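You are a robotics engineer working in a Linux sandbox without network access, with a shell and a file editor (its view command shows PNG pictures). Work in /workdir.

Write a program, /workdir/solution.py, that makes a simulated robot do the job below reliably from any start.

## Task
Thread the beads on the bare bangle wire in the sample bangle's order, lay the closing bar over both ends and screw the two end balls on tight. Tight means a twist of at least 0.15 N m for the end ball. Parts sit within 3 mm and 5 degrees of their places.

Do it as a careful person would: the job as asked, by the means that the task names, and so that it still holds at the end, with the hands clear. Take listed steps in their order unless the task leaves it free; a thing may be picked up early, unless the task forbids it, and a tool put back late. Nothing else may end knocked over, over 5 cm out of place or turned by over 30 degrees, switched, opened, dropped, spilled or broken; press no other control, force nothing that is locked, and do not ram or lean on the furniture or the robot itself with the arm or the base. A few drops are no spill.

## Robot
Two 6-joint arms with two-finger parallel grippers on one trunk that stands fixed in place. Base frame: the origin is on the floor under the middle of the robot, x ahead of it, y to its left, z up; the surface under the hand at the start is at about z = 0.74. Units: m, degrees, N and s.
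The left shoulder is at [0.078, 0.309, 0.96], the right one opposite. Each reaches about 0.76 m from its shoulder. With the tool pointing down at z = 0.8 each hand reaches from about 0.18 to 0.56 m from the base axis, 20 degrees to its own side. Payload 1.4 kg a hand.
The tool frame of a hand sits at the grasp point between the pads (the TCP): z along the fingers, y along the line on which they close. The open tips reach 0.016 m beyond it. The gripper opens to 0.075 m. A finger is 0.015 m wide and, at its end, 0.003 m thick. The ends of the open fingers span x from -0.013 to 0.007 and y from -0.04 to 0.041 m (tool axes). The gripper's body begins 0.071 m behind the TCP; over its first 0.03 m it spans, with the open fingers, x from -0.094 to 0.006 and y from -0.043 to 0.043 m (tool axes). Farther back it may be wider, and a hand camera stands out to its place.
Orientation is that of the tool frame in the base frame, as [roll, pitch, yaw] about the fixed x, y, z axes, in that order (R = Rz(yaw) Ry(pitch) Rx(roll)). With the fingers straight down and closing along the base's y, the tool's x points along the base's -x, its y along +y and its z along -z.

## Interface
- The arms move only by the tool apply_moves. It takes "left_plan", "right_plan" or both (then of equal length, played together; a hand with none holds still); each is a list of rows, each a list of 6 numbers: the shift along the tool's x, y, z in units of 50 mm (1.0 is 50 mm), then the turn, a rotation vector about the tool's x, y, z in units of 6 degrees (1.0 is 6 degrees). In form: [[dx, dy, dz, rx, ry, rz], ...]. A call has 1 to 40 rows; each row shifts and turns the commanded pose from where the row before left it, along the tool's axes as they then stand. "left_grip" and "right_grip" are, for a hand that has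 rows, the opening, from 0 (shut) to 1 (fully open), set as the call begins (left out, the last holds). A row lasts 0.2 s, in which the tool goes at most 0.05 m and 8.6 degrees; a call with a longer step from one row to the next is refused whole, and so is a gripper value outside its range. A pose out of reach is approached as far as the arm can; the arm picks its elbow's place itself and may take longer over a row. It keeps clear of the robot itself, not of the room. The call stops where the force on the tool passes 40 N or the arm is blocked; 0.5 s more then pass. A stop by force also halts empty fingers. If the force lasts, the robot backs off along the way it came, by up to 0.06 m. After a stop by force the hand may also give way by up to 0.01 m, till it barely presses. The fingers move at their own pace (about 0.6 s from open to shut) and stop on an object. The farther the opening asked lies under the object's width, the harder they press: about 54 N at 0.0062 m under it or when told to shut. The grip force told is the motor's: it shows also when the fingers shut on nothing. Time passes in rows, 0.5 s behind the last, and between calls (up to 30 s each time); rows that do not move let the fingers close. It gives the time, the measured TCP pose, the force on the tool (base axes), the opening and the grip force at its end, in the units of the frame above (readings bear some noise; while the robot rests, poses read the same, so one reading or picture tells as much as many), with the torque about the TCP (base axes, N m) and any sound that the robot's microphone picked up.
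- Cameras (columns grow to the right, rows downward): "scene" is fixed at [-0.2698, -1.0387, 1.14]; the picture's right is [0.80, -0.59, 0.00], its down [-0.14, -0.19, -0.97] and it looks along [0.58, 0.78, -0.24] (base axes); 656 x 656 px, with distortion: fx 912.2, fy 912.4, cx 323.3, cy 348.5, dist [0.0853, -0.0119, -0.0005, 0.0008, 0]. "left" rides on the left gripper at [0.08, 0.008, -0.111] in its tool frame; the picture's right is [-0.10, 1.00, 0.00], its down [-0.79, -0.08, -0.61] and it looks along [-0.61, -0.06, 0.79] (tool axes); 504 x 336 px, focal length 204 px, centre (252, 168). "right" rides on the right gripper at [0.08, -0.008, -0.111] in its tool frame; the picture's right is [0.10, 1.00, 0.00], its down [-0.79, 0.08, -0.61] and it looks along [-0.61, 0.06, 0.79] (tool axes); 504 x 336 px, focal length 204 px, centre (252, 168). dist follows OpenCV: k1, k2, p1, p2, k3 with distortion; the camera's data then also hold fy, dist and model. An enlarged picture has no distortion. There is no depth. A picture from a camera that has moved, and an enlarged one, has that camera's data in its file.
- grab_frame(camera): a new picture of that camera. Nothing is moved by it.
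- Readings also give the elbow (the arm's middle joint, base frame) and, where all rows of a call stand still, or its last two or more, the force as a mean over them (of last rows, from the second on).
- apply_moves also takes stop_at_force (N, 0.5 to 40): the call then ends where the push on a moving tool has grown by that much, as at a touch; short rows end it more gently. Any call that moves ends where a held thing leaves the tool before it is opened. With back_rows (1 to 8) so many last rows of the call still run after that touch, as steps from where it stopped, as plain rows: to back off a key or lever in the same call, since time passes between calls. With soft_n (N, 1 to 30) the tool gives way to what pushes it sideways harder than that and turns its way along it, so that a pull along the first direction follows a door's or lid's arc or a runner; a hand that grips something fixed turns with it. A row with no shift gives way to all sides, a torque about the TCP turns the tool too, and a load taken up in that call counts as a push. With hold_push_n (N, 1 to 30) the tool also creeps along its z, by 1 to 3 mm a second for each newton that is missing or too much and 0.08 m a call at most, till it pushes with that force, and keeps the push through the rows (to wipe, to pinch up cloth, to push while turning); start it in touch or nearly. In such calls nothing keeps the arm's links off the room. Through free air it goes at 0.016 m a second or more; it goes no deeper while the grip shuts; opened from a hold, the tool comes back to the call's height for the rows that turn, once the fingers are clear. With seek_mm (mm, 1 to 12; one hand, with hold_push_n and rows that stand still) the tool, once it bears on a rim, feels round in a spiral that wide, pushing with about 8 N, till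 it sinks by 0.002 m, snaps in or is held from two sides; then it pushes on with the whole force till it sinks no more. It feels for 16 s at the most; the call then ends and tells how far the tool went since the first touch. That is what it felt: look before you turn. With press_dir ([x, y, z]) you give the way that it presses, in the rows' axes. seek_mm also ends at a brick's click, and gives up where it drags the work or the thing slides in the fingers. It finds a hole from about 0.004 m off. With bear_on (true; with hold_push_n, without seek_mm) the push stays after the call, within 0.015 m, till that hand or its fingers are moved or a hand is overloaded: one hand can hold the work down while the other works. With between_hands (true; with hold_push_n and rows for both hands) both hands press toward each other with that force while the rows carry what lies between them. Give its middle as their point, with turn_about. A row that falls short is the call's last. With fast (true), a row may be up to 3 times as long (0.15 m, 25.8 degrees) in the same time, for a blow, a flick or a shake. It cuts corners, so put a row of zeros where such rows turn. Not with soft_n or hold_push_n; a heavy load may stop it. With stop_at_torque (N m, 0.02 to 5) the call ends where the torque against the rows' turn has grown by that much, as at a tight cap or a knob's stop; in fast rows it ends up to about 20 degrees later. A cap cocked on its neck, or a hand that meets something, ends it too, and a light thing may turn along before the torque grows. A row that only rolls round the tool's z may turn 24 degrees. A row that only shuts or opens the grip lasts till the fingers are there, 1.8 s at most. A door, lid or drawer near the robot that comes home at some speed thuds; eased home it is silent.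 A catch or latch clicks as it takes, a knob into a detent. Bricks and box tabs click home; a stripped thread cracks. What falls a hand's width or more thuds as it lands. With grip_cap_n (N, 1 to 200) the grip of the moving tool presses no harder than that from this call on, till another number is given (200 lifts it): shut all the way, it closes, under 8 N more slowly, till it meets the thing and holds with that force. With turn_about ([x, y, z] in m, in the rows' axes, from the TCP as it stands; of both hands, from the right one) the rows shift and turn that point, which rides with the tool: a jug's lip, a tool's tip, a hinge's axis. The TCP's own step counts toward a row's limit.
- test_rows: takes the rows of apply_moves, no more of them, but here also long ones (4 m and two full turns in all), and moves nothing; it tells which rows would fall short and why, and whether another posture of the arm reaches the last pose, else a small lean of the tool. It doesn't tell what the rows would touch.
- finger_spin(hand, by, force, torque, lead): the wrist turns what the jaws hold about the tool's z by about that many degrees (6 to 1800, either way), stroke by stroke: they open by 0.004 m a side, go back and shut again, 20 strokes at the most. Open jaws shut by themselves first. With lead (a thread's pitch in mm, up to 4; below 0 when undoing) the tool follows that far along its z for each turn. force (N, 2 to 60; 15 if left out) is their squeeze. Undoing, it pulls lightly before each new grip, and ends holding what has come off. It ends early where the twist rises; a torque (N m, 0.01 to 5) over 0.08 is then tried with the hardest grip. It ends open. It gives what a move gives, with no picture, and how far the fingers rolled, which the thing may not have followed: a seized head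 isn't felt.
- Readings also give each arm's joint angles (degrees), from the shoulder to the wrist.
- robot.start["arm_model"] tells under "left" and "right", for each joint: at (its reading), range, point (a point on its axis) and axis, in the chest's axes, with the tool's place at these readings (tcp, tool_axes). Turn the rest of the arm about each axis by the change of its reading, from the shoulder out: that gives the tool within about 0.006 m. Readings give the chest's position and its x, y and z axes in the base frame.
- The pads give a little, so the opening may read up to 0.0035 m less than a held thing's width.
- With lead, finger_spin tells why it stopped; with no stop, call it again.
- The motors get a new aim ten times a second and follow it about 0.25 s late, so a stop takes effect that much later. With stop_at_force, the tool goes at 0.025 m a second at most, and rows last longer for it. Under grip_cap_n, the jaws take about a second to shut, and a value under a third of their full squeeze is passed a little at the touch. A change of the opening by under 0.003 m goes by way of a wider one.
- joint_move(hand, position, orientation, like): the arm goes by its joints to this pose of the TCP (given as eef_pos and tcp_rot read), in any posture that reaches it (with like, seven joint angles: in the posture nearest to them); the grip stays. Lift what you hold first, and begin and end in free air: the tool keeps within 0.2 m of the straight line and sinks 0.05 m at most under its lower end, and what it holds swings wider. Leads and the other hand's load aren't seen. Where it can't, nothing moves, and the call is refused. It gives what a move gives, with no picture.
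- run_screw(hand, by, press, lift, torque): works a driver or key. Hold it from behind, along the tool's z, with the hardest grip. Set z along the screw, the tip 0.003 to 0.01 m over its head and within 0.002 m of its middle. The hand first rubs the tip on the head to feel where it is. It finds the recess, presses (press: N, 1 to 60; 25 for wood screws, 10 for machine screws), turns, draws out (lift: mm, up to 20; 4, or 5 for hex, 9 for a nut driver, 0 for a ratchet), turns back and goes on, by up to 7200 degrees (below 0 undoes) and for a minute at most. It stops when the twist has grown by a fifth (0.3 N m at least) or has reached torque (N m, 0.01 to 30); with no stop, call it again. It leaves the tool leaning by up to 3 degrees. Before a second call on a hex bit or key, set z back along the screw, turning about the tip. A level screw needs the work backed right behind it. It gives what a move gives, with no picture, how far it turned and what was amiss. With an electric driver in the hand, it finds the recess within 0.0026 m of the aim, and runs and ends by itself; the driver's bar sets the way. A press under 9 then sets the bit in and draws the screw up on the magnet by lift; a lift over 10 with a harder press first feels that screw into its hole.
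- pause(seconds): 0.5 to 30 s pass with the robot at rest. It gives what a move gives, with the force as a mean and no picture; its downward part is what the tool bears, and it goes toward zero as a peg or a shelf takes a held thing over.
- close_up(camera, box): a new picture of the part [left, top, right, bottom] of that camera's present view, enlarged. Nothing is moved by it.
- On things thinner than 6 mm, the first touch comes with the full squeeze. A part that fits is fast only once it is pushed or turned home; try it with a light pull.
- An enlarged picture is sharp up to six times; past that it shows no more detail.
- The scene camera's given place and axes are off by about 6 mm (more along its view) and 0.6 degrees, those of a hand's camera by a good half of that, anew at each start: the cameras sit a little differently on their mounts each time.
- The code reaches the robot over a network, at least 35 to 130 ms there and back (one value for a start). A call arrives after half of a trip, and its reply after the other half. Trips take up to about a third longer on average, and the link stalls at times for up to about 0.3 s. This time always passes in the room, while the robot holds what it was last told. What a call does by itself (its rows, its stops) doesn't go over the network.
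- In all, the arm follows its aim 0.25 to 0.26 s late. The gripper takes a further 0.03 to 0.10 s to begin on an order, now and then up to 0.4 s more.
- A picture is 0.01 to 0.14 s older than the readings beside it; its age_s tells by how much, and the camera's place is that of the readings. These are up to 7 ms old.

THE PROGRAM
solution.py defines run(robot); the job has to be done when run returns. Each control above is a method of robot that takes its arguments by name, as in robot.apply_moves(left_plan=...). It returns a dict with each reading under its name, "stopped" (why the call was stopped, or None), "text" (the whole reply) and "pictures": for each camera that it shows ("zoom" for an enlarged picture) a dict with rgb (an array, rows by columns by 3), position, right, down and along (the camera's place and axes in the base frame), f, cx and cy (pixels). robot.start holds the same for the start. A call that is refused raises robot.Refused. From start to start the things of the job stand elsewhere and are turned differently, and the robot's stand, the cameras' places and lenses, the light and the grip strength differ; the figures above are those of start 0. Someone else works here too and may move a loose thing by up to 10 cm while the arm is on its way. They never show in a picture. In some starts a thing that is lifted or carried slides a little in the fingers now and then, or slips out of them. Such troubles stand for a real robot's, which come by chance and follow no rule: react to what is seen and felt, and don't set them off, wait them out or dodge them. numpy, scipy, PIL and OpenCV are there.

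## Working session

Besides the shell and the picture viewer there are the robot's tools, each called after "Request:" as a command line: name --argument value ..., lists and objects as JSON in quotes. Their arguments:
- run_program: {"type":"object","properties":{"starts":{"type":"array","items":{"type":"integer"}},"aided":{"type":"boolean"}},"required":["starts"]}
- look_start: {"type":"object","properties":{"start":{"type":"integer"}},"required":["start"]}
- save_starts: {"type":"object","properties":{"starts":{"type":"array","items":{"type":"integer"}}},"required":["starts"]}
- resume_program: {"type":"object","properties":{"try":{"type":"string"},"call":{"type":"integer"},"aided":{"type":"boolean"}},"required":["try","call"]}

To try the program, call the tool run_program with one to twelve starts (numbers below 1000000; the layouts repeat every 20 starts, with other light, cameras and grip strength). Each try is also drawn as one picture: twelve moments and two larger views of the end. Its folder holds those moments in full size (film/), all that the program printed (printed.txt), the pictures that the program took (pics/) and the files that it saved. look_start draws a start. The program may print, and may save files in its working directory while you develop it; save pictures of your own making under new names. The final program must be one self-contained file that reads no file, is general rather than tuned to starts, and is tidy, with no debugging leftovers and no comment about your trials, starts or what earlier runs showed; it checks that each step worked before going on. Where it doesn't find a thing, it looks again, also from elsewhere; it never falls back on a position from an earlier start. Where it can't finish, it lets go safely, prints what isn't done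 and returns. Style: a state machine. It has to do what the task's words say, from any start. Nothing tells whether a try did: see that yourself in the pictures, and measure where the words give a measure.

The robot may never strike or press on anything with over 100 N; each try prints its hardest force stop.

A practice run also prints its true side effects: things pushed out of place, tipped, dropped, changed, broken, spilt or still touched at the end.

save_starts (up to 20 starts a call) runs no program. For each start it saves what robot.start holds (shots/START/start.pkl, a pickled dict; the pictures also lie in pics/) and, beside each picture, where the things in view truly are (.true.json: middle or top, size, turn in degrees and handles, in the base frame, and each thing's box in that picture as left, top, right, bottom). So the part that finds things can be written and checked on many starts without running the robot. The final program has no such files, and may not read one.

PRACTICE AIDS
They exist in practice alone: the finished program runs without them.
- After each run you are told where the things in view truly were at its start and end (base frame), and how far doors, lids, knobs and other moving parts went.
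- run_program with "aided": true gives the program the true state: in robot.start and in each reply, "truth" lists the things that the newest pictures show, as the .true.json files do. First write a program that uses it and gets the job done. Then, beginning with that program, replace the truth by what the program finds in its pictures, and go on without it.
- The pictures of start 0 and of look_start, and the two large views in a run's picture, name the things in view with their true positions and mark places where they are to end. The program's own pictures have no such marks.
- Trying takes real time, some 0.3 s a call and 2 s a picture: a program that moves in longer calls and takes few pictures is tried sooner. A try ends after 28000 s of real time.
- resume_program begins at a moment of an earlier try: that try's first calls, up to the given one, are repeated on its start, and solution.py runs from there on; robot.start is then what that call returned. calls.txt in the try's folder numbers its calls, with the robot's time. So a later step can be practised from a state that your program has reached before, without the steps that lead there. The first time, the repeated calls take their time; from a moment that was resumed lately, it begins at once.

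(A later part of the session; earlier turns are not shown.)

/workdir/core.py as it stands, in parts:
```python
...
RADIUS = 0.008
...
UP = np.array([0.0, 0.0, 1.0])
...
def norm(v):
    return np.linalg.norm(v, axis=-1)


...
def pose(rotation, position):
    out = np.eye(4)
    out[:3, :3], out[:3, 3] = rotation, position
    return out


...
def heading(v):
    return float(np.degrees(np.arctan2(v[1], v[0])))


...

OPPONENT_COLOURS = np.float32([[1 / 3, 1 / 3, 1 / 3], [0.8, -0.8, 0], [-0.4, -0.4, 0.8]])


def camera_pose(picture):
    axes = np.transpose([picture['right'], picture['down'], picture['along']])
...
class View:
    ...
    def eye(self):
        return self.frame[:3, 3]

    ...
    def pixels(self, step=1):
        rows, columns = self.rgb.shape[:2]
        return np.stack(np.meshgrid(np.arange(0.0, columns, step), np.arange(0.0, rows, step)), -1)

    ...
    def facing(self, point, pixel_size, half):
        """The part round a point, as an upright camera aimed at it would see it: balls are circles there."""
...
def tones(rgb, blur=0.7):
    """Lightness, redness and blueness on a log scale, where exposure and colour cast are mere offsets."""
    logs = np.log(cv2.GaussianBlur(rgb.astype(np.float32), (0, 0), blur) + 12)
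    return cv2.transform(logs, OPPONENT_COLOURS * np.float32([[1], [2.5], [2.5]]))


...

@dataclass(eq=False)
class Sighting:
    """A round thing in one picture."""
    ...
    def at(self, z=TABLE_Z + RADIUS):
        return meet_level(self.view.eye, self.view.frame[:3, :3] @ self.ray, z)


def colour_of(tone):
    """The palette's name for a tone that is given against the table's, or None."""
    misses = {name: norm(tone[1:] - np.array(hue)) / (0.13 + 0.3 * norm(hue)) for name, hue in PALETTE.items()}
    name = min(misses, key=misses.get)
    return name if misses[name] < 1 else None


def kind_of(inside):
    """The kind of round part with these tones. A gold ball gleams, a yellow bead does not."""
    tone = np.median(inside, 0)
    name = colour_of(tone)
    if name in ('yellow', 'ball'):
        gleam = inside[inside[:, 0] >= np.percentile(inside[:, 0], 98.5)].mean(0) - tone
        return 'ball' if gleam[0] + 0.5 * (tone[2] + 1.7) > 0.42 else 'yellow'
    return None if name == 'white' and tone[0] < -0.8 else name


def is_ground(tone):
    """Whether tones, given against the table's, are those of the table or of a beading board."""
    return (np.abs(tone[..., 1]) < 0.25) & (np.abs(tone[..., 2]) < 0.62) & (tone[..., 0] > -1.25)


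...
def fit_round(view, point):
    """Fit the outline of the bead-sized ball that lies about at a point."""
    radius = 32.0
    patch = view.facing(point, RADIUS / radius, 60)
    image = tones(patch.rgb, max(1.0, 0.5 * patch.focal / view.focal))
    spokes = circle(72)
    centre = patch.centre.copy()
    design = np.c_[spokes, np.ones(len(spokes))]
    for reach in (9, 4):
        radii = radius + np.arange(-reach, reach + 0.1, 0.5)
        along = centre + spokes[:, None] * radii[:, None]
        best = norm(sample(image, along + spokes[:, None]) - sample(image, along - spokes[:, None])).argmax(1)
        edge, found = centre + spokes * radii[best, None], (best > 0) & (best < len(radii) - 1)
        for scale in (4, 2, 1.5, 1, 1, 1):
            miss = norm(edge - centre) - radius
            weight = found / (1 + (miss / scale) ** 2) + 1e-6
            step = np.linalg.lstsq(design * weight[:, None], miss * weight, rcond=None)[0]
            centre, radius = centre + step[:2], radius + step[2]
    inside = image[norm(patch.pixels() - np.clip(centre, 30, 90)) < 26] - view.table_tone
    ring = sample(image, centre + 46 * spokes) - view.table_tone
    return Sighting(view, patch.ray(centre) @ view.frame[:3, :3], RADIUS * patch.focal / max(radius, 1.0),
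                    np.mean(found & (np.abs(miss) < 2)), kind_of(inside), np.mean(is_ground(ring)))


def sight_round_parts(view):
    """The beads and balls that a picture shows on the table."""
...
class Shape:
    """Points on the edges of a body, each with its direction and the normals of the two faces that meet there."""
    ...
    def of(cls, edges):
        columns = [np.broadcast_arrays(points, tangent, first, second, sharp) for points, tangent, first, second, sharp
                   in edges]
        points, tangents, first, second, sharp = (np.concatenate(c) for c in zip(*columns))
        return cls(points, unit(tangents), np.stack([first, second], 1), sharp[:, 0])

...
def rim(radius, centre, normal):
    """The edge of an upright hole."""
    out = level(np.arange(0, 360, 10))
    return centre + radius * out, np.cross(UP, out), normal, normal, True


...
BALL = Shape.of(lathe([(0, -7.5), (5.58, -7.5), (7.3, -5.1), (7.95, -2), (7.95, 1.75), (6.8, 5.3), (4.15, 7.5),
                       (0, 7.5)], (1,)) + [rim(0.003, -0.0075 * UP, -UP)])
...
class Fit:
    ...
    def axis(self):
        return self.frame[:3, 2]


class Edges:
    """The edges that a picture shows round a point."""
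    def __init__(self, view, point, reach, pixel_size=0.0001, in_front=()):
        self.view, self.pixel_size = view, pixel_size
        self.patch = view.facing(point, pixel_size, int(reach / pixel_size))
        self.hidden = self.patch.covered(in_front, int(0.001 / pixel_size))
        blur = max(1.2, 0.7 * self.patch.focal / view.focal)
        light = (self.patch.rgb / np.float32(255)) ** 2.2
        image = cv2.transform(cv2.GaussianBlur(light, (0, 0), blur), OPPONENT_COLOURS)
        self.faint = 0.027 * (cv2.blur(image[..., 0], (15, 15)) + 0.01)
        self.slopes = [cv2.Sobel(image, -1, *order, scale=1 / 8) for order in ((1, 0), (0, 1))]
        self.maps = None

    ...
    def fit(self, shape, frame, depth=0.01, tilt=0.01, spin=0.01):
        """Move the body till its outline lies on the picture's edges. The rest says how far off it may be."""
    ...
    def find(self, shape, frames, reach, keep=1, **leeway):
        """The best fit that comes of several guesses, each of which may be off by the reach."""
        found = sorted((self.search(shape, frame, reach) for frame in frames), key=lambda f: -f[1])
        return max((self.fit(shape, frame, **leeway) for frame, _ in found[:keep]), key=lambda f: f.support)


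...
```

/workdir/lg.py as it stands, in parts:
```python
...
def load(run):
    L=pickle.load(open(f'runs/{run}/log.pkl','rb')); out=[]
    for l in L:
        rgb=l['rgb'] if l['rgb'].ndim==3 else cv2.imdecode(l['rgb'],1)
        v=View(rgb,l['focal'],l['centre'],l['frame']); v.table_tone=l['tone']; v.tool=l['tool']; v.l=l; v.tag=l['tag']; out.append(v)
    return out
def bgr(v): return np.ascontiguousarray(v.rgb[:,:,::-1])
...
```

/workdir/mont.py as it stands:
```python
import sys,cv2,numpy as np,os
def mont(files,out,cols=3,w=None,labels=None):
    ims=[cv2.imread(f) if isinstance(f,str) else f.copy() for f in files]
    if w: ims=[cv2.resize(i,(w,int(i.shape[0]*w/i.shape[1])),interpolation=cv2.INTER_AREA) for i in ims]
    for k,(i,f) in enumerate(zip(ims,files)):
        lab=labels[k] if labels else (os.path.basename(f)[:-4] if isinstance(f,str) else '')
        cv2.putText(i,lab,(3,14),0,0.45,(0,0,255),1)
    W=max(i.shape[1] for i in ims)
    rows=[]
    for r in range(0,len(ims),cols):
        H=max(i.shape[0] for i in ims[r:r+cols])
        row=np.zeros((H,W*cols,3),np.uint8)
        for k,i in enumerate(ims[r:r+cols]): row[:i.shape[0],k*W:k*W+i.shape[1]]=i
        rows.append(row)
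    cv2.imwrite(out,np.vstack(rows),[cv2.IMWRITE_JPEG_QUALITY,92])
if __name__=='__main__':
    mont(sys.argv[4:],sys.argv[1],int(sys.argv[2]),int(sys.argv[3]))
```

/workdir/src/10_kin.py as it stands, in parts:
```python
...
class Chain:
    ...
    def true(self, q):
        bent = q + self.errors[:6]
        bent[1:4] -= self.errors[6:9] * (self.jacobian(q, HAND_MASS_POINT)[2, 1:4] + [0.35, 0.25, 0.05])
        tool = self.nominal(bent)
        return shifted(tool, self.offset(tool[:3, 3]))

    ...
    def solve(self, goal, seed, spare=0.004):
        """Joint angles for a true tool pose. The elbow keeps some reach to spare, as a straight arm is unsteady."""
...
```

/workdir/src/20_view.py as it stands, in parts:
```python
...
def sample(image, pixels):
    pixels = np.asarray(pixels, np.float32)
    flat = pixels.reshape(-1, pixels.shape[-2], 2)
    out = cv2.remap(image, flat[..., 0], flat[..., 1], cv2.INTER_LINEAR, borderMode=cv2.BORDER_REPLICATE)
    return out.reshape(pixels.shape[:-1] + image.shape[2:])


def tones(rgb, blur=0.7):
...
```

```bash
cd /workdir && cat exp_old.py; cat dev.py; cat build.py; cat show.py; cat lg.py
```

```text
def setup(robot):
    shared = {'reading': robot.start}
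    arms = [Arm(robot, s, shared) for s in ('left', 'right')]
    views = survey_views(arms)
    S = [g for v in views for g in sight_round_parts(v)]
    calibrate(views, S, 0.075)
    G = [g for g in group_sightings(S, 0.008) if len(g) > 2]
    top=TopView(views,0.075)
    return arms, [(g[0].kind,g[0].at(rest_height(g))) for g in G], top.stand(), top.boards()
def find(view,shape,frame,reach,in_front=(),**kw):
    E=Edges(view,frame[:3,3],reach+0.0135,in_front=in_front); fr,sc=E.search(shape,frame,reach); return E.fit(shape,fr,**kw)
def pick(arm,shape,X,pitch,cap=25):
    yaw=heading(X-arm.foot); R=tool_rotation(yaw,pitch)
    arm.move(pose_with(R,GRIP_POINT,[X[0],X[1],0.93]),pose_with(R,GRIP_POINT,X+[0,0,0.04]),opening=0.032,rest=1)
    for dz,reach in ((0.016,0.015),(0.005,0.004),(0.0,0.004),(None,0.004)):
        f=find(arm.look_at(X),shape,pose(np.eye(3),X),reach,tilt=3); X=f.position
        note('pick',X*1e3,local(arm.here,X)*1e3,np.degrees(f.axis[:2]),round(f.support,2),arm.reading[arm.side+'_force'])
        if dz is not None: arm.settle(pose_with(R,GRIP_POINT if shape is BEAD else np.array([.002,0,.0108]),X+[0,0,dz]),0.001 if dz==0 else 0.003)
    h=np.linalg.inv(arm.here)@pose(np.eye(3),X)
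    note('shut',arm.grip(0.0,grip_cap_n=cap),arm.width,arm.reading[arm.side+'_gripper_force'],local(arm.here,X)*1e3)
    arm.move(pose_with(R,GRIP_POINT,[X[0],X[1],0.93]))
    return h

def measure(arm,shape,h,tips,k,reach):
    part=arm.here@h; fits=[]
    for i in (k,1-k):
        tip=tips[i]+(fits[0].position-tips[k] if fits else 0)
        v=arm.look_at(tip if fits else (tip+part[:3,3])/2,6.0 if fits else 5.0 if norm(tip-part[:3,3])<0.02 else 4.0)
        fits.append(find(v,WIRE_END,pose(np.eye(3),tip),reach,depth=0.004))
    b=find(fits[0].view,shape,part,0.004,depth=0.00003,tilt=0.2)
    if k: fits=fits[::-1]
    eye=v.eye; rays=[unit(f.position-eye) for f in fits]; u=unit(tips[1]-tips[0]); W=np.eye(3)+15*np.outer(u,u)
    r=np.linalg.lstsq(W@np.transpose([-rays[0],rays[1]]),W@u*0.072,rcond=None)[0]
    tips=eye+r[:,None]*np.array(rays)
    note('meas',(b.position-tips[k])*1e3,'range',r*1e3-[norm(f.position-eye)*1e3 for f in fits],np.array([f.support for f in fits+[b]]),'tip',tips[k]*1e3,(tips[1]-tips[0])*1e3,'h',local(arm.here,b.position)*1e3,np.degrees(b.axis[:2]))
    return tips[k]+np.outer(np.arange(2)-k,u*0.072),np.linalg.inv(arm.here)@b.frame
def over(arm,shape,h,tips,k,pitch,half,yaw=0):
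    R=tool_rotation(yaw,pitch)
    arm.move(pose_with(R,h[:3,3],tips[k]+[0,0,0.06]),pose_with(R,h[:3,3],tips[k]+[0,0,half+0.018]),rest=1)
    for gap in (0.010,0.005,None):
        tips,h=measure(arm,shape,h,tips,k,0.011 if gap==0.010 else 0.003)
        if gap: arm.settle(pose_with(R,h[:3,3],tips[k]+[0,0,half+gap]),0.0015)
    return R,h,tips[k]
def state(arm,h,tip,tag):
    r=arm.reading; extra=[l for l in r['text'].split('\n') if not l.startswith(('clock','left_','right_','chest','left joints','right joints'))]
    note(tag,(place(arm.here,h[:3,3])-tip)*1e3,round(heading(-arm.here[:3,0]),1),r[arm.side+'_force'],r[arm.side+'_moment'],arm.width,r['stopped'],extra)
def experiment(robot):
    arms,P,stand,boards=setup(robot); L,Rr=arms
    def choose(arm,ball):
        def good(k,X):
            d=norm((X-arm.foot)[:2])
            return ((k=='ball')==ball and 0.27<d<0.6 and stand.beside(X)>0.04 and (X[0]<0.45 or X[1]*arm.sign>stand.middle[1]*arm.sign+0.12) and all(abs(b.beside(X))>0.018 for b in boards)
                and all(norm(X-Y)>0.035 for _,Y in P if Y is not X) and any(norm(X-t['centre'])<0.015 and t['tilt']==0 and 'bar' not in t['name'] for t in robot.start['truth']))
        c=[i for i,(k,X) in enumerate(P) if good(k,X)]
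        return P.pop(c[0]) if c else None
    tips=np.r_[stand.middle[:2],WIRE_TOP_Z]+np.outer([1,-1],[0,0.036,0])
    for arm,ball in ((Rr,1),(L,1)):
        c=choose(arm,ball)
        if not c: continue
        note('=====',arm.side,c)
        shape,half=(BALL,0.0075) if ball else (BEAD,0.006)
        h=pick(arm,shape,c[1],40)
        R,h,tip=over(arm,shape,h,tips,int(arm is Rr),40,half)
        arm.settle(pose_with(R,h[:3,3],tip+[0,0,half+0.002]),0.0007)
        for pr in (0.3,1.0,2.0):
            arm.move(pose_with(R,h[:3,3],tip+[0,0,half-0.001]),step=0.003,rest=1,free=False,press=pr); state(arm,h,tip,f'in {pr}')
            arm.look_at(tip)
        radial=heading(tip-arm.foot); a0=0; X=place(arm.here,h[:3,3]); X1=X
        opt=dict(stop_at_torque=0.2) if stand.middle[0]<0.52 else {}
        for stroke in range(26):
            A=np.linspace(0,1,2+int(abs(a0-radial+55)/7))[1:]
            arm.move(*[pose_with(tool_rotation(a0+t*(radial-55-a0),40),h[:3,3],X+t*(X1-X)) for t in A],free=False,swing=8,rest=2,press=2 if stroke==0 else 0,**opt); state(arm,h,tip,'turned')
            arm.grip(0.028)
            if stroke==0:
                X1=place(arm.here,h[:3,3]); arm.move(pose_with(tool_rotation(0,40),GRIP_POINT,X+0.003*UP)); v=arm.look_at(X); f=find(v,BALL,pose(np.eye(3),X),0.005,tilt=3,depth=0.01); note('   ball0',(f.position-tip)*1e3,f.support); arm.look_at(tip-[0,arm.sign*0.072,0])
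            a1=heading(-arm.here[:3,0]); a0=radial+55
            arm.move(*[pose_with(tool_rotation(a,40),np.array([.002,0,.0108]),X) for a in np.linspace(a1,a0,16)],swing=8,rest=1)
            f=find(arm.look_at(X),BALL,pose(np.eye(3),X),0.005,tilt=3,depth=0.004); note('   ball',(f.position-tip)*1e3,np.degrees(f.axis[:2]),round(f.support,2))
            if f.support<0.35: break
            X=f.position; h=np.linalg.inv(arm.here)@f.frame; arm.grip(0.0)
        return
import pickle, time
np.set_printoptions(precision=2, suppress=True, linewidth=200, floatmode='fixed', sign=' ')
LOG = []
TEXT = open('trace.txt', 'w')
def note(*a):
    print(f'[{len(LOG) - 1}]', *a, file=TEXT, flush=True)
def keep(tag, v, **kw):
    v.entry = dict(tag=tag, rgb=cv2.imencode('.png', v.rgb)[1], focal=v.focal, centre=v.centre, frame=v.frame, tool=getattr(v, 'tool', None),
                   tone=v.table_tone if hasattr(v, 'chain') else None, fits=[], **kw)
    LOG.append(v.entry)
    return v
def scene(robot, tag, X, size=0.035):
    p = robot.start['pictures']['scene']; v = View(p['rgb'], p['f'], [p['cx'], p['cy']], camera_pose(p))
    h = size * v.focal / norm(X - v.eye); u = np.clip(v.project(X), h, 656 - h)
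    z = robot.close_up(camera='scene', box=[float(a) for a in np.r_[u - h, u + h]])['pictures']['zoom']
    return keep('S ' + tag, View(z['rgb'], z['f'], [z['cx'], z['cy']], camera_pose(z)))
import sys
def _caller():
    f = sys._getframe(2)
    while f.f_code.co_name in ('look_at', '<listcomp>', '<genexpr>', '<lambda>'): f = f.f_back
    return f.f_code.co_name
_look = Arm.look
def _look2(self, box):
    return keep(self.side[0] + ' ' + _caller(), _look(self, box), joints=self.joints, width=self.width, side=self.side)
Arm.look = _look2
_fit = Edges.fit
def _fit2(self, shape, frame, **kw):
    f = _fit(self, shape, frame, **kw)
    name = [k for k in ('BEAD', 'BALL', 'BAR', 'WIRE_END') if globals()[k] is shape]
    if name and hasattr(self.view, 'entry'):
        self.view.entry['fits'].append((name[0], self.view.entry['frame'] @ np.linalg.inv(self.view.frame) @ f.frame, f.support))
    return f
Edges.fit = _fit2
MOVES = []
_move = Arm.move
def _move2(self, *goals, **kw):
    q0 = self.joints; b = self.bias.copy()
    r = _move(self, *goals, **kw)
    MOVES.append((self.side, len(goals), kw.get('free', True), q0, self.solve(goals[-1], self.joints)[0], self.joints, b, (self.here - goals[-1])[:3, 3]))
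    extra = [l for l in self.reading['text'].split('\n') if l and not l.startswith(('clock', 'left_', 'right_', 'chest', 'left joints', 'right joints', 'stops so far'))]
    if extra: note('!!', _caller(), ' | '.join(extra)[:200])
    return r
Arm.move = _move2
def run(robot):
    try:
        experiment(robot)
    finally:
        pickle.dump(MOVES, open('moves.pkl', 'wb'))
        pickle.dump(LOG, open('log.pkl', 'wb'))
import glob,sys
parts=[open(f).read().strip('\n') for f in sorted(glob.glob('/workdir/src/*.py'))]
open('/workdir/core.py','w').write('\n\n\n'.join(parts)+'\n')
open('/workdir/solution.py','w').write('\n\n\n'.join(parts+[open(f).read().strip('\n') for f in sys.argv[1:]])+'\n')
import core
from lg import *
def draw(v,gain=1.0):
    im=np.clip(bgr(v)*gain,0,255).astype(np.uint8); best={}
    for name,fr,sup in v.l.get('fits',[]):
        key=(name,tuple(np.round(fr[:3,3]/0.03))) if name=='WIRE_END' else name
        if key not in best or sup>=best[key][2]: best[key]=(name,fr,sup)
    for name,fr,sup in best.values():
        sh=getattr(core,name); P=place(fr,sh.points[sh.seen_from(local(fr,v.eye))])
        for p in v.project(P)[::3 if name=="WIRE_END" else 1]: cv2.circle(im,tuple(np.round(np.clip(p,-999,999)*16).astype(int).tolist()),9,(0,255,0),-1,cv2.LINE_AA,4)
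    if v.tool is not None: im=np.ascontiguousarray(im[::-1,::-1])
    return im,' '.join(f'{b[2]:.2f}' for b in best.values())
def show(items,cols=5,out='tmp/a.jpg',width=1750):
    d=[draw(v) for _,v in items]
    mont([x[0] if x[0].shape[0]<400 else x[0][110:547] for x in d],out,cols,min(504,width//cols),[f"{i} {v.tag} {x[1]}" for (i,v),x in zip(items,d)])
if __name__=='__main__':
    a=sys.argv[1:]; cols=int(a.pop()) if len(a)%2 else 5; items=[]
    for run,idx in zip(a[::2],a[1::2]):
        L=load(run); items+=[(i,L[i]) for i in eval(idx) if i<len(L)]
    show(items,cols)
import pickle,sys,time,glob
from core import *
from mont import mont
np.set_printoptions(precision=2,suppress=True,linewidth=200,floatmode='fixed',sign=' ')
def load(run):
    L=pickle.load(open(f'runs/{run}/log.pkl','rb')); out=[]
    for l in L:
        rgb=l['rgb'] if l['rgb'].ndim==3 else cv2.imdecode(l['rgb'],1)
        v=View(rgb,l['focal'],l['centre'],l['frame']); v.table_tone=l['tone']; v.tool=l['tool']; v.l=l; v.tag=l['tag']; out.append(v)
    return out
def bgr(v): return np.ascontiguousarray(v.rgb[:,:,::-1])
def overlay(E,fits,size=420,gain=1.3):
    im=np.clip(bgr(E.patch)*gain,0,255).astype(np.uint8); k=size/len(im); im=cv2.resize(im,(size,size),interpolation=cv2.INTER_CUBIC)
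    for sh,fr in fits:
        for p in E.outline(sh,fr)[1]: cv2.circle(im,tuple(np.round(((p+.5)*k-.5)*16).astype(int).tolist()),8,(0,255,0),-1,cv2.LINE_AA,4)
    return im
import json
def truth(s): return json.load(open(f'shots/{s%20}/pics/000_scene.true.json'))['things']
def handviews(run):
    s=int(run.split('start')[1]); st=pickle.load(open(f'shots/{s}/start.pkl','rb')); ch={k:Chain(st,k) for k in('left','right')}; out=[]
    for v in load(run):
        h=HandView(dict(rgb=v.rgb,f=v.focal,cx=v.centre[0]+.5,cy=v.centre[1]+.5),ch[v.l['side']],v.l['joints']); h.l=v.l; h.tag=v.tag; h.chain.table_tone=v.l['tone']; out.append(h)
    return out
```

View /workdir/start0/pics/000_scene.png

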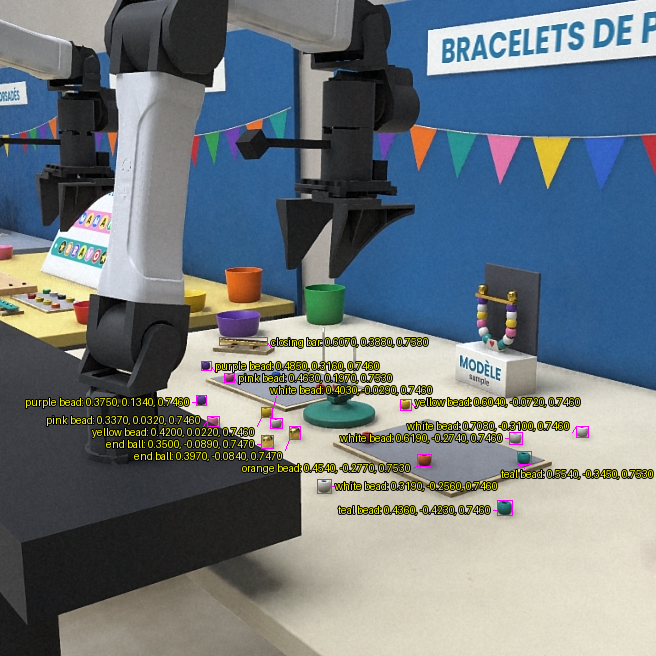

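```bash
cd /workdir && cat an21.py an23.py an13.py an27.py an15.py; python3 -c "
import json
t=json.load(open('shots/1/pics/000_scene.true.json'))
for x in t['things']: print(x)
" | cut -c1-260
```

```text
from lg import *
def tilted(yaw,tilt): return Rotation.from_euler('ZY',[yaw,tilt],degrees=True).as_matrix()
def pose_round(view,kind,point,ps=0.00015):
    shape=BALL if kind=='ball' else BEAD
    E=Edges(view,point,0.012,ps)
    out=[]
    for name,Rs in (('up',[np.eye(3)]),('down',[tilted(0,180)]),('lie',[tilted(y,90) for y in range(0,360,15)]),('lean',[tilted(y,t) for y in range(0,360,30) for t in (30,60,120,150)])):
        fits=[E.fit(shape,E.search(shape,pose(R,point),0.0015)[0],tilt=10) for R in Rs]
        out.append(max(fits,key=lambda f:f.support))
    return out,E
if __name__=='__main__':
  for s in (1,2,3,6,7,8,11,15,16,17):
    L=load(f'014_start{s}'); off=[]
    for i,v in enumerate(L):
        t=v.l.get('truth')
        if not t or 'bar' in t['name']: continue
        X=np.array(t['centre']); S=[g for g in sight_round_parts(v) if norm(g.at()-X)<0.02]
        if not S: print(s,i,t['name'],'NOT SEEN',v.project(X),[(g.kind,g.at()) for g in sight_round_parts(v)]); continue
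        g=min(S,key=lambda g:norm(g.at()-X)); k=t['name'].split()[0].replace('end','ball')
        F,E=pose_round(v,k,g.at(X[2])); b=max(F,key=lambda f:f.support); off.append(b.position-X)
        tilt=np.degrees(np.arccos(b.axis[2]))
        if k=='ball' or t['tilt'] not in(0,180) or g.kind!=k or 8<tilt<172 or b.support<.6:
            print(s,i,k,g.kind,t['tilt'],'->',round(tilt),round(heading(b.axis)),np.array([f.support for f in F]),[round(np.degrees(np.arccos(f.axis[2]))) for f in F])
    print('   off',np.mean(off,0)*1e3,np.std(off,0)*1e3)
from lg import *
from multiprocessing import Pool
def f(s):
    V=handviews(f'014_start{s}'); S=[g for v in V[:28] for g in sight_round_parts(v)]; calibrate(V[:28],S,.075)
    for v in V: v.put(v.chain.true(v.joints))
    pickle.dump((V,S),open(f'tmp/c14_{s}.pkl','wb')); e=[]
    for v in V[28:]:
        t=v.l.get('truth')
        if t and 'bar' not in t['name']:
            c=[g.at(t['centre'][2])-t['centre'] for g in sight_round_parts(v)]
            if c and min(norm(c))<.03: e.append(min(c,key=norm)[:2]*1e3)
    return s,np.mean(e,0),np.std(e,0),V[0].chain.errors[9:12]*1e3,V[20].chain.errors[9:12]*1e3
for r in Pool(2).map(f,(1,2,3,6,7,8,11,15,16,17)): print(*r)
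from lg import *
ims=[]
for s in (1,4,6,7,8,9,11,14,15,17):
    tr,ch,V,S=pickle.load(open(f'tmp/cal_{s}.pkl','rb')); t=time.time()
    T=TopView(V,0.075); st=T.stand(); B=T.boards(); C=T.cups(); bar=T.bar(); t1=time.time(); sm=T.sample_bangle()
    tb=[x for x in tr.values() if 'bar' in x['name'] and 'wire' not in x['name']][0]
    print(s,f'{t1-t:.1f} {time.time()-t1:.1f}',st.middle[:2]*1e3,[(b.middle[:2].round(3).tolist(),round(b.yaw)) for b in B],len(C),'bar',None if bar is None else ((bar[:3,3]-tb['centre'])*1e3,round(wrap(heading(bar[:3,0])-tb['yaw'],180),1)))
    print('    ',None if sm is None else (sm[0][:2,3],round(heading(sm[0][:3,0])),[''.join(c[:2] for c in side) for side in sm[1]]))
    if bar is not None:
        v=min([v for v in V if v.shows(bar[:3,3],40)],key=lambda v:norm(v.eye-bar[:3,3])); E=Edges(v,bar[:3,3],0.06,0.0005); ims.append(overlay(E,[(BAR,bar)],340)); print('    ',E.fit(BAR,bar).support)
mont(ims,'tmp/a.jpg',5)
from lg import *
out={}
for s in (1,2,3,6,7,8,11,15,16,17):
    V,S=pickle.load(open(f'tmp/c14_{s}.pkl','rb'))
    for i,v in enumerate(V):
        t=v.l.get('truth')
        if not t or 'bar' in t['name'] or t['tilt'] or (s,i)==(7,40): continue
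        X=np.array(t['centre']); sh=BALL if 'ball' in t['name'] else BEAD; X[2]+=.0005*(sh is BALL)
        E=Edges(v,X,0.025,0.00015); f=E.find(sh,[pose(np.eye(3),X)],0.012,depth=.1)
        out.setdefault(t['name'],[]).append((100*(norm(f.position-v.eye)/norm(meet_level(v.eye,f.position-v.eye,X[2])-v.eye)-1),f.support))
for k,v in out.items(): print(k,np.mean(v,0),np.std(v,0))
from lg import *
import core
def data(name,runs):
    out=[]
    for r in runs:
        for v in load(r):
            for n,fr,sup in v.l.get('fits',[]):
                if n==name and sup>0.7 and v.l['width']>0.025 and (v.tag.endswith('pick') or name=='BALL'): out.append((Edges(v,fr[:3,3],0.0125),fr))
    return out
def calib(D,make,p,fix):
    p=np.array(p,float)
    for it in range(6):
        sh=make(p); H=np.eye(len(p))*30; g=np.zeros(len(p)); sup=[];tl=[];zs=[]
        for k,(E,fr) in enumerate(D):
            f=E.fit(sh,pose(np.eye(3),fr[:3,3]),tilt=3); fr=f.frame; D[k]=(E,fr); sup.append(f.support); tl.append(np.degrees(f.axis@unit((fr[:3,3]-E.view.eye)*[1,1,0]))); zs.append(fr[2,3])
            m,c,J=E.misses(sh,fr,3); seen=sh.seen_from(local(fr,E.view.eye)); w=c/(1+(m/0.8)**2)
            Jp=np.array([np.sum(((make(p+1e-4*e).points-sh.points)[seen]@fr[:3,:3].T)*J[:,:3],1)/1e-4 for e in np.eye(len(p))]).T
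            A=(J.T*w)@J+np.eye(6)*1e-1; B=(J.T*w)@Jp; Ai=np.linalg.inv(A)
            H+=(Jp.T*w)@Jp-B.T@Ai@B; g+=(Jp.T*w)@m-B.T@Ai@((J.T*w)@m)
        for i in fix: H[i,i]+=1e9
        p+=np.linalg.solve(H,g)*1.3; print(p,round(np.mean(sup),3),'tilt',np.round([np.mean(tl),np.std(tl)],2))
    print(np.round(np.array(zs)*1e3,1))
D=data('BALL',['009_start0','009_start6','012_start0','012_start6','008_start9']); print(len(D))
calib(D,lambda p:Shape.of(lathe([(0,p[1])]+list(p.reshape(-1,2))+[(0,p[-1])],(1,))),np.ravel([(5.35,-7.5),(7.4,-4.2),(8,-1.2),(8,2.0),(7.0,5.2),(3.9,7.9)]),[1,4])
D=data('BEAD',['009_start0','009_start6','008_start9','008_start1']); print(len(D))
calib(D[::2],lambda p:Shape.of(lathe([(0,-p[1]),(p[0],-p[1]),(p[2],-p[3]),(p[4],-p[5]),(p[4],p[5]),(p[2],p[3]),(p[0],p[1]),(0,p[1])],(1,6))+[rim(p[6]/1e3,p[1]/1e3*UP,UP)]),[6.15,6,7.55,3.7,8,1.3,3.55],[4])
{'name': 'teal bead', 'centre': [0.531, -0.195, 0.753], 'size': [0.016, 0.016, 0.012], 'yaw': 175.0, 'tilt': 0, 'foot_top_z': [0.747, 0.759], 'box': [327, 301, 336, 310]}
{'name': 'white bead', 'centre': [0.351, -0.433, 0.746], 'size': [0.016, 0.016, 0.012], 'yaw': 75.0, 'tilt': 0, 'foot_top_z': [0.74, 0.752]}
{'name': 'pink bead', 'centre': [0.382, 0.038, 0.746], 'size': [0.016, 0.016, 0.012], 'yaw': 178.0, 'tilt': 0, 'foot_top_z': [0.74, 0.752], 'box': [414, 395, 425, 406]}
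{'name': 'yellow bead', 'centre': [0.391, -0.218, 0.746], 'size': [0.016, 0.016, 0.012], 'yaw': 144.0, 'tilt': 180, 'foot_top_z': [0.74, 0.752], 'box': [409, 301, 413, 310]}
{'name': 'white bead', 'centre': [0.577, -0.106, 0.746], 'size': [0.016, 0.016, 0.012], 'yaw': 179.0, 'tilt': 0, 'foot_top_z': [0.74, 0.752], 'box': [293, 332, 303, 342]}
{'name': 'purple bead', 'centre': [0.65, -0.038, 0.746], 'size': [0.016, 0.016, 0.012], 'yaw': -70.0, 'tilt': 0, 'foot_top_z': [0.74, 0.752], 'box': [240, 354, 251, 364]}
{'name': 'teal bead', 'centre': [0.462, -0.466, 0.746], 'size': [0.016, 0.016, 0.012], 'yaw': 108.0, 'tilt': 0, 'foot_top_z': [0.74, 0.752], 'box': [375, 234, 383, 243]}
{'name': 'white bead', 'centre': [0.746, 0.225, 0.746], 'size': [0.016, 0.016, 0.012], 'yaw': -71.0, 'tilt': 0, 'foot_top_z': [0.74, 0.752], 'box': [122, 473, 136, 486]}
{'name': 'pink bead', 'centre': [0.692, 0.32, 0.746], 'size': [0.016, 0.016, 0.012], 'yaw': 156.0, 'tilt': 0, 'foot_top_z': [0.74, 0.752], 'box': [139, 536, 154, 552]}
{'name': 'yellow bead', 'centre': [0.579, 0.14, 0.753], 'size': [0.016, 0.016, 0.012], 'yaw': 77.0, 'tilt': 0, 'foot_top_z': [0.747, 0.759], 'box': [265, 431, 278, 443]}
{'name': 'white bead', 'centre': [0.696, -0.121, 0.746], 'size': [0.016, 0.016, 0.012], 'yaw': 42.0, 'tilt': 0, 'foot_top_z': [0.74, 0.752], 'box': [223, 322, 234, 333]}
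{'name': 'purple bead', 'centre': [0.443, 0.304, 0.746], 'size': [0.016, 0.016, 0.012], 'yaw': 25.0, 'tilt': 180, 'foot_top_z': [0.74, 0.752], 'box': [360, 542, 374, 558]}
{'name': 'closing bar', 'centre': [0.505, 0.366, 0.758], 'size': [0.092, 0.016, 0.005], 'yaw': -109.0, 'tilt': 0, 'foot_top_z': [0.756, 0.761], 'box': [277, 549, 329, 627]}
{'name': 'end ball', 'centre': [0.395, 0.164, 0.747], 'size': [0.016, 0.016, 0.015], 'yaw': 144.0, 'tilt': 180, 'foot_top_z': [0.74, 0.755], 'box': [403, 455, 416, 469]}
{'name': 'end ball', 'centre': [0.346, -0.208, 0.747], 'size': [0.016, 0.016, 0.015], 'yaw': 151.0, 'tilt': 0, 'foot_top_z': [0.74, 0.755]}
{'name': 'red bead', 'centre': [0.451, -0.171, 0.753], 'size': [0.016, 0.016, 0.012], 'yaw': -90.0, 'tilt': 0, 'foot_top_z': [0.747, 0.759], 'box': [373, 310, 382, 320]}
```

```bash
cd /workdir && cat > an28.py <<'E'
from lg import *
ims=[];lab=[]
for s in (1,2,3,6,7,8,11,15,16,17):
    V,S=pickle.load(open(f'tmp/c14_{s}.pkl','rb'))
    for i,v in enumerate(V):
        t=v.l.get('truth')
        if not t or not ('ball' in t['name'] or 'yellow' in t['name']) or (s==7 and i in(40,41,42)): continue
        X=np.array(t['centre']); g=[g for g in sight_round_parts(v) if norm(g.at()-X)<0.02]
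        if not g: print('none',s,i); continue
        p=v.facing(g[0].at(),0.00012,95)
        ims.append(bgr(p)); lab.append(f"{s} {t['name'][:6]} {t['tilt']} {g[0].kind[0]}")
o=sorted(range(len(ims)),key=lambda i:lab[i].split()[1])
mont([ims[i] for i in o],'tmp/a.jpg',9,190,[lab[i] for i in o])
E
python3 an28.py
```

```text
(no output)
```

View /workdir/tmp/a.jpg

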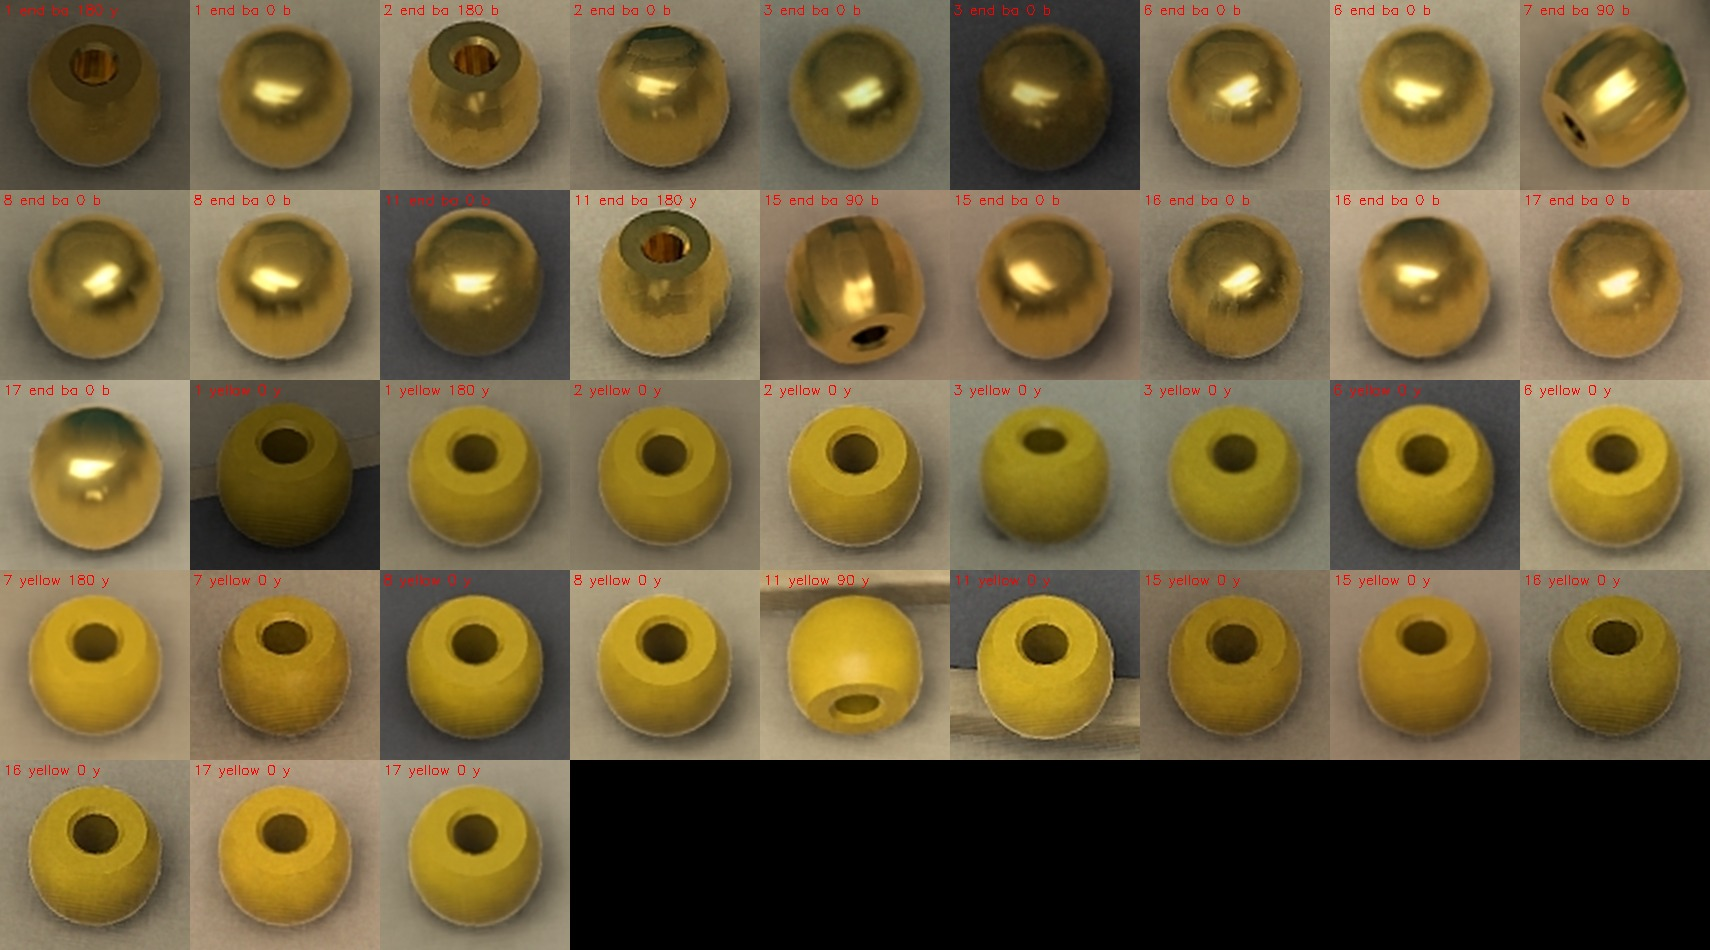

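```bash
cd /workdir && cat > an29.py <<'E'
from lg import *
import matplotlib; matplotlib.use('Agg')
E
python3 an29.py; cat > an29.py <<'E'
from lg import *
rows=[]
for s in (1,2,3,6,7,8,11,15,16,17):
    V,S=pickle.load(open(f'tmp/c14_{s}.pkl','rb'))
    T=[v.l['truth'] for v in V if v.l.get('truth') and ('ball' in v.l['truth']['name'] or 'yellow' in v.l['truth']['name'])]
    close=[g for i,v in enumerate(V) if v.l.get('truth') in T for g in sight_round_parts(v)]
    for g in S+close:
        t=min(T,key=lambda t:norm(g.at()-t['centre']))
        if norm(g.at()-t['centre'])>0.015: continue
        p=g.view.facing(g.at(),RADIUS/32,40); im=cv2.GaussianBlur(p.rgb.astype(np.float32),(0,0),1)[norm(p.pixels()-40)<26]
        tab=np.exp(np.linalg.solve(OPPONENT_COLOURS*np.float32([[1],[2.5],[2.5]]),g.view.table_tone))-12
        rel=im/tab; ch=np.median(rel/rel[:,1:2],0)
        rows.append((s,t['name'][:3],t['tilt'],g in close,g.kind,np.median(rel[:,1]),ch[0],ch[2],np.std(np.log(rel[:,0]/rel[:,1]))))
for key in (('end',0),('end',90),('end',180),('yel',0),('yel',180),('yel',90)):
  for c in (False,True):
    R=[r for r in rows if r[1:3]==key and r[3]==c]; A=np.array([r[5:] for r in R])
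    print(key,c,len(R),sum(r[4]=='ball' for r in R),'min',A.min(0),'med',np.median(A,0),'max',A.max(0))
E
python3 an29.py
```

```text
('end', 0) False 110 108 min [ 0.37  0.96  0.38  0.04] med [ 0.60  1.18  0.47  0.07] max [ 0.96  1.23  1.08  0.16]
('end', 0) True 14 14 min [ 0.45  1.14  0.46  0.05] med [ 0.56  1.17  0.47  0.06] max [ 0.70  1.18  0.49  0.08]
('end', 90) False 8 8 min [ 0.41  1.10  0.47  0.07] med [ 0.56  1.13  0.49  0.09] max [ 0.65  1.17  0.51  0.27]
('end', 90) True 2 2 min [ 0.57  1.13  0.49  0.09] med [ 0.57  1.15  0.50  0.09] max [ 0.58  1.16  0.52  0.09]
('end', 180) False 28 17 min [ 0.48  1.18  0.39  0.03] med [ 0.55  1.21  0.45  0.12] max [ 0.66  1.25  0.47  0.38]
('end', 180) True 3 1 min [ 0.49  1.20  0.38  0.09] med [ 0.52  1.21  0.44  0.12] max [ 0.56  1.24  0.44  0.14]
('yel', 0) False 110 3 min [ 0.49  1.13  0.17  0.02] med [ 0.72  1.16  0.27  0.06] max [ 0.99  1.22  0.39  0.27]
('yel', 0) True 17 0 min [ 0.64  1.15  0.16  0.02] med [ 0.79  1.16  0.25  0.03] max [ 0.86  1.18  0.27  0.04]
('yel', 180) False 10 0 min [ 0.53  1.14  0.19  0.04] med [ 0.69  1.19  0.27  0.11] max [ 0.88  1.22  0.31  0.25]
('yel', 180) True 3 0 min [ 0.69  1.15  0.24  0.02] med [ 0.77  1.17  0.25  0.03] max [ 0.81  1.18  0.25  0.03]
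('yel', 90) False 7 0 min [ 0.66  1.13  0.27  0.01] med [ 0.80  1.14  0.30  0.03] max [ 0.95  1.16  0.31  0.04]
('yel', 90) True 1 0 min [ 0.95  1.14  0.25  0.02] med [ 0.95  1.14  0.25  0.02] max [ 0.95  1.14  0.25  0.02]Traceback (most recent call last):
  File "/workdir/an29.py", line 2, in <module>
    import matplotlib; matplotlib.use('Agg')
    ^^^^^^^^^^^^^^^^^
ModuleNotFoundError: No module named 'matplotlib'
```

```bash
cd /workdir && python3 - <<'E'
import re
p='src/20_view.py'; s=open(p).read()
s=s.replace("[-0.4, -0.4, 0.8]])\n","[-0.4, -0.4, 0.8]])\nTONE_AXES = OPPONENT_COLOURS * np.float32([[1], [2.5], [2.5]])\nTONE_FLOOR = 12\n")
s=s.replace("""    logs = np.log(cv2.GaussianBlur(rgb.astype(np.float32), (0, 0), blur) + 12)
    return cv2.transform(logs, OPPONENT_COLOURS * np.float32([[1], [2.5], [2.5]]))""","""    return cv2.transform(np.log(cv2.GaussianBlur(rgb.astype(np.float32), (0, 0), blur) + TONE_FLOOR), TONE_AXES)


def rgb_of(tone):
    return np.exp(np.linalg.solve(TONE_AXES, tone)) - TONE_FLOOR""")
open(p,'w').write(s)
p='src/30_round.py'; s=open(p).read()
a=s.index('def kind_of'); b=s.index('def is_ground')
s=s[:a]+'''def kind_of(tone, table_tone):
    """The kind of round part with a tone that is given against the table's. Gold is paler than yellow."""
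    name = colour_of(tone)
    if name in ('yellow', 'ball'):
        _, green, blue = rgb_of(tone + table_tone) / rgb_of(table_tone)
        return 'ball' if blue > 0.35 * green else 'yellow'
    return None if name == 'white' and tone[0] < -0.8 else name


'''+s[b:]
s=s.replace("""    inside = image[norm(patch.pixels() - np.clip(centre, 30, 90)) < 26] - view.table_tone
""","""    inside = np.median(image[norm(patch.pixels() - np.clip(centre, 30, 90)) < 26], 0) - view.table_tone
""").replace("kind_of(inside)","kind_of(inside, view.table_tone)")
open(p,'w').write(s)
p='src/35_shape.py'; s=open(p).read()
s=s.replace("** 2.2","** GAMMA").replace("self.faint = 0.027 * (cv2.blur(image[..., 0], (15, 15)) + 0.01)","self.faint = 0.012 * GAMMA * (cv2.blur(image[..., 0], (15, 15)) + 0.047 ** GAMMA)")
s=s.replace("@dataclass(eq=False)\nclass Shape","GAMMA = 1.4\n\n\n@dataclass(eq=False)\nclass Shape")
open(p,'w').write(s)
E
python3 build.py; cat > an30.py <<'E'
from lg import *
import core
def tilted(yaw,tilt): return Rotation.from_euler('ZY',[yaw,tilt],degrees=True).as_matrix()
MOUTH=Shape.of([rim(r,-0.0075*UP,-UP) for r in (0.0028,0.0028,0.0056)])
for core.GAMMA in (1.0,1.5):
  print(core.GAMMA)
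  for s in (1,2,3,6,7,8,11,15,16,17):
    L=load(f'014_start{s}')
    for i,v in enumerate(L):
        t=v.l.get('truth')
        if not t or 'ball' not in t['name']: continue
        X=np.array(t['centre']); g=min(sight_round_parts(v),key=lambda g:norm(g.at()-X)); P=g.at(X[2])
        E=Edges(v,P,0.012,0.00015); out=[]
        for Rs in ([np.eye(3)],[tilted(0,180)],[tilted(y,90) for y in range(0,360,15)]):
            F=[E.find(BALL,[pose(R,P)],0.0012,tilt=2) for R in Rs]
            f=max(F,key=lambda f:f.support); m=max(F,key=lambda f:E.fit(MOUTH,f.frame,depth=1e-4).support)
            out.append((round(f.support,2),round(np.degrees(np.arccos(f.axis[2]))),round(heading(f.axis)),round(E.fit(MOUTH,f.frame,depth=1e-4).support,2)))
        print(s,i,g.kind,t['tilt'],out)
E
python3 an30.py
```

```text
1.0Traceback (most recent call last):
  File "/workdir/an30.py", line 16, in <module>
    f=max(F,key=lambda f:f.support); m=max(F,key=lambda f:E.fit(MOUTH,f.frame,depth=1e-4).support)
                                       ~~~^^^^^^^^^^^^^^^^^^^^^^^^^^^^^^^^^^^^^^^^^^^^^^^^^^^^^^^^
  File "/workdir/an30.py", line 16, in <lambda>
    f=max(F,key=lambda f:f.support); m=max(F,key=lambda f:E.fit(MOUTH,f.frame,depth=1e-4).support)
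                                                          ~~~~~^^^^^^^^^^^^^^^^^^^^^^^^^^
  File "/workdir/core.py", line 553, in fit
    miss, clear, slope = self.misses(shape, frame, reach)
                         ~~~~~~~~~~~^^^^^^^^^^^^^^^^^^^^^
  File "/workdir/core.py", line 530, in misses
    points, pixels, normals = self.outline(shape, frame)
                              ~~~~~~~~~~~~^^^^^^^^^^^^^^
  File "/workdir/core.py", line 501, in outline
    free = sample(self.hidden, self.patch.project(points)) == 0
           ~~~~~~^^^^^^^^^^^^^^^^^^^^^^^^^^^^^^^^^^^^^^^^^
  File "/workdir/core.py", line 286, in sample
    flat = pixels.reshape(-1, pixels.shape[-2], 2)
ValueError: cannot reshape array of size 0 into shape (0,2)
```

```bash
cd /workdir && python3 - <<'E'
p='src/20_view.py'; s=open(p).read()
s=s.replace("""    pixels = np.asarray(pixels, np.float32)
    flat = pixels.reshape(-1, pixels.shape[-2], 2)
    out = cv2.remap(image, flat[..., 0], flat[..., 1], cv2.INTER_LINEAR, borderMode=cv2.BORDER_REPLICATE)
    return out.reshape(pixels.shape[:-1] + image.shape[2:])""","""    pixels = np.asarray(pixels, np.float32)
    shape = pixels.shape[:-1] + image.shape[2:]
    if not pixels.size:
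        return np.zeros(shape, image.dtype)
    flat = pixels.reshape(-1, pixels.shape[-2], 2)
    return cv2.remap(image, flat[..., 0], flat[..., 1], cv2.INTER_LINEAR, borderMode=cv2.BORDER_REPLICATE).reshape(shape)""")
open(p,'w').write(s)
E
python3 build.py; python3 an30.py
```

```text
1.0
1 29 ball 180 [(0.86, 3, 132, 0.0), (0.78, 178, 156, 0.72), (0.69, 89, 151, 0.0)]
1 38 ball 0 [(0.83, 0, 19, 0.0), (0.57, 178, -148, 0.35), (0.7, 90, -162, 0.0)]
2 34 ball 180 [(0.77, 1, 51, 0.0), (0.85, 178, -157, 0.61), (0.85, 91, -164, 0.0)]
2 38 ball 0 [(0.72, 1, 95, 0.0), (0.6, 178, -78, 0.3), (0.72, 88, -153, 0.0)]
3 29 ball 0 [(0.86, 1, -70, 0.0), (0.43, 177, -155, 0.31), (0.85, 89, 137, 0.0)]
3 37 ball 0 [(0.89, 1, 74, 0.0), (0.64, 178, -115, 0.27), (0.8, 90, -162, 0.0)]
6 28 ball 0 [(0.72, 5, 174, 0.0), (0.53, 178, -78, 0.28), (0.79, 90, 148, 0.0)]
6 37 ball 0 [(0.89, 2, 43, 0.0), (0.54, 176, -152, 0.36), (0.8, 90, -151, 0.0)]
7 29 ball 90 [(0.51, 6, -140, 0.0), (0.3, 178, -71, 0.18), (0.72, 90, -84, 0.62)]Traceback (most recent call last):
  File "/workdir/an30.py", line 12, in <module>
    X=np.array(t['centre']); g=min(sight_round_parts(v),key=lambda g:norm(g.at()-X)); P=g.at(X[2])
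                               ~~~^^^^^^^^^^^^^^^^^^^^^^^^^^^^^^^^^^^^^^^^^^^^^^^^^^
ValueError: min() iterable argument is empty
```

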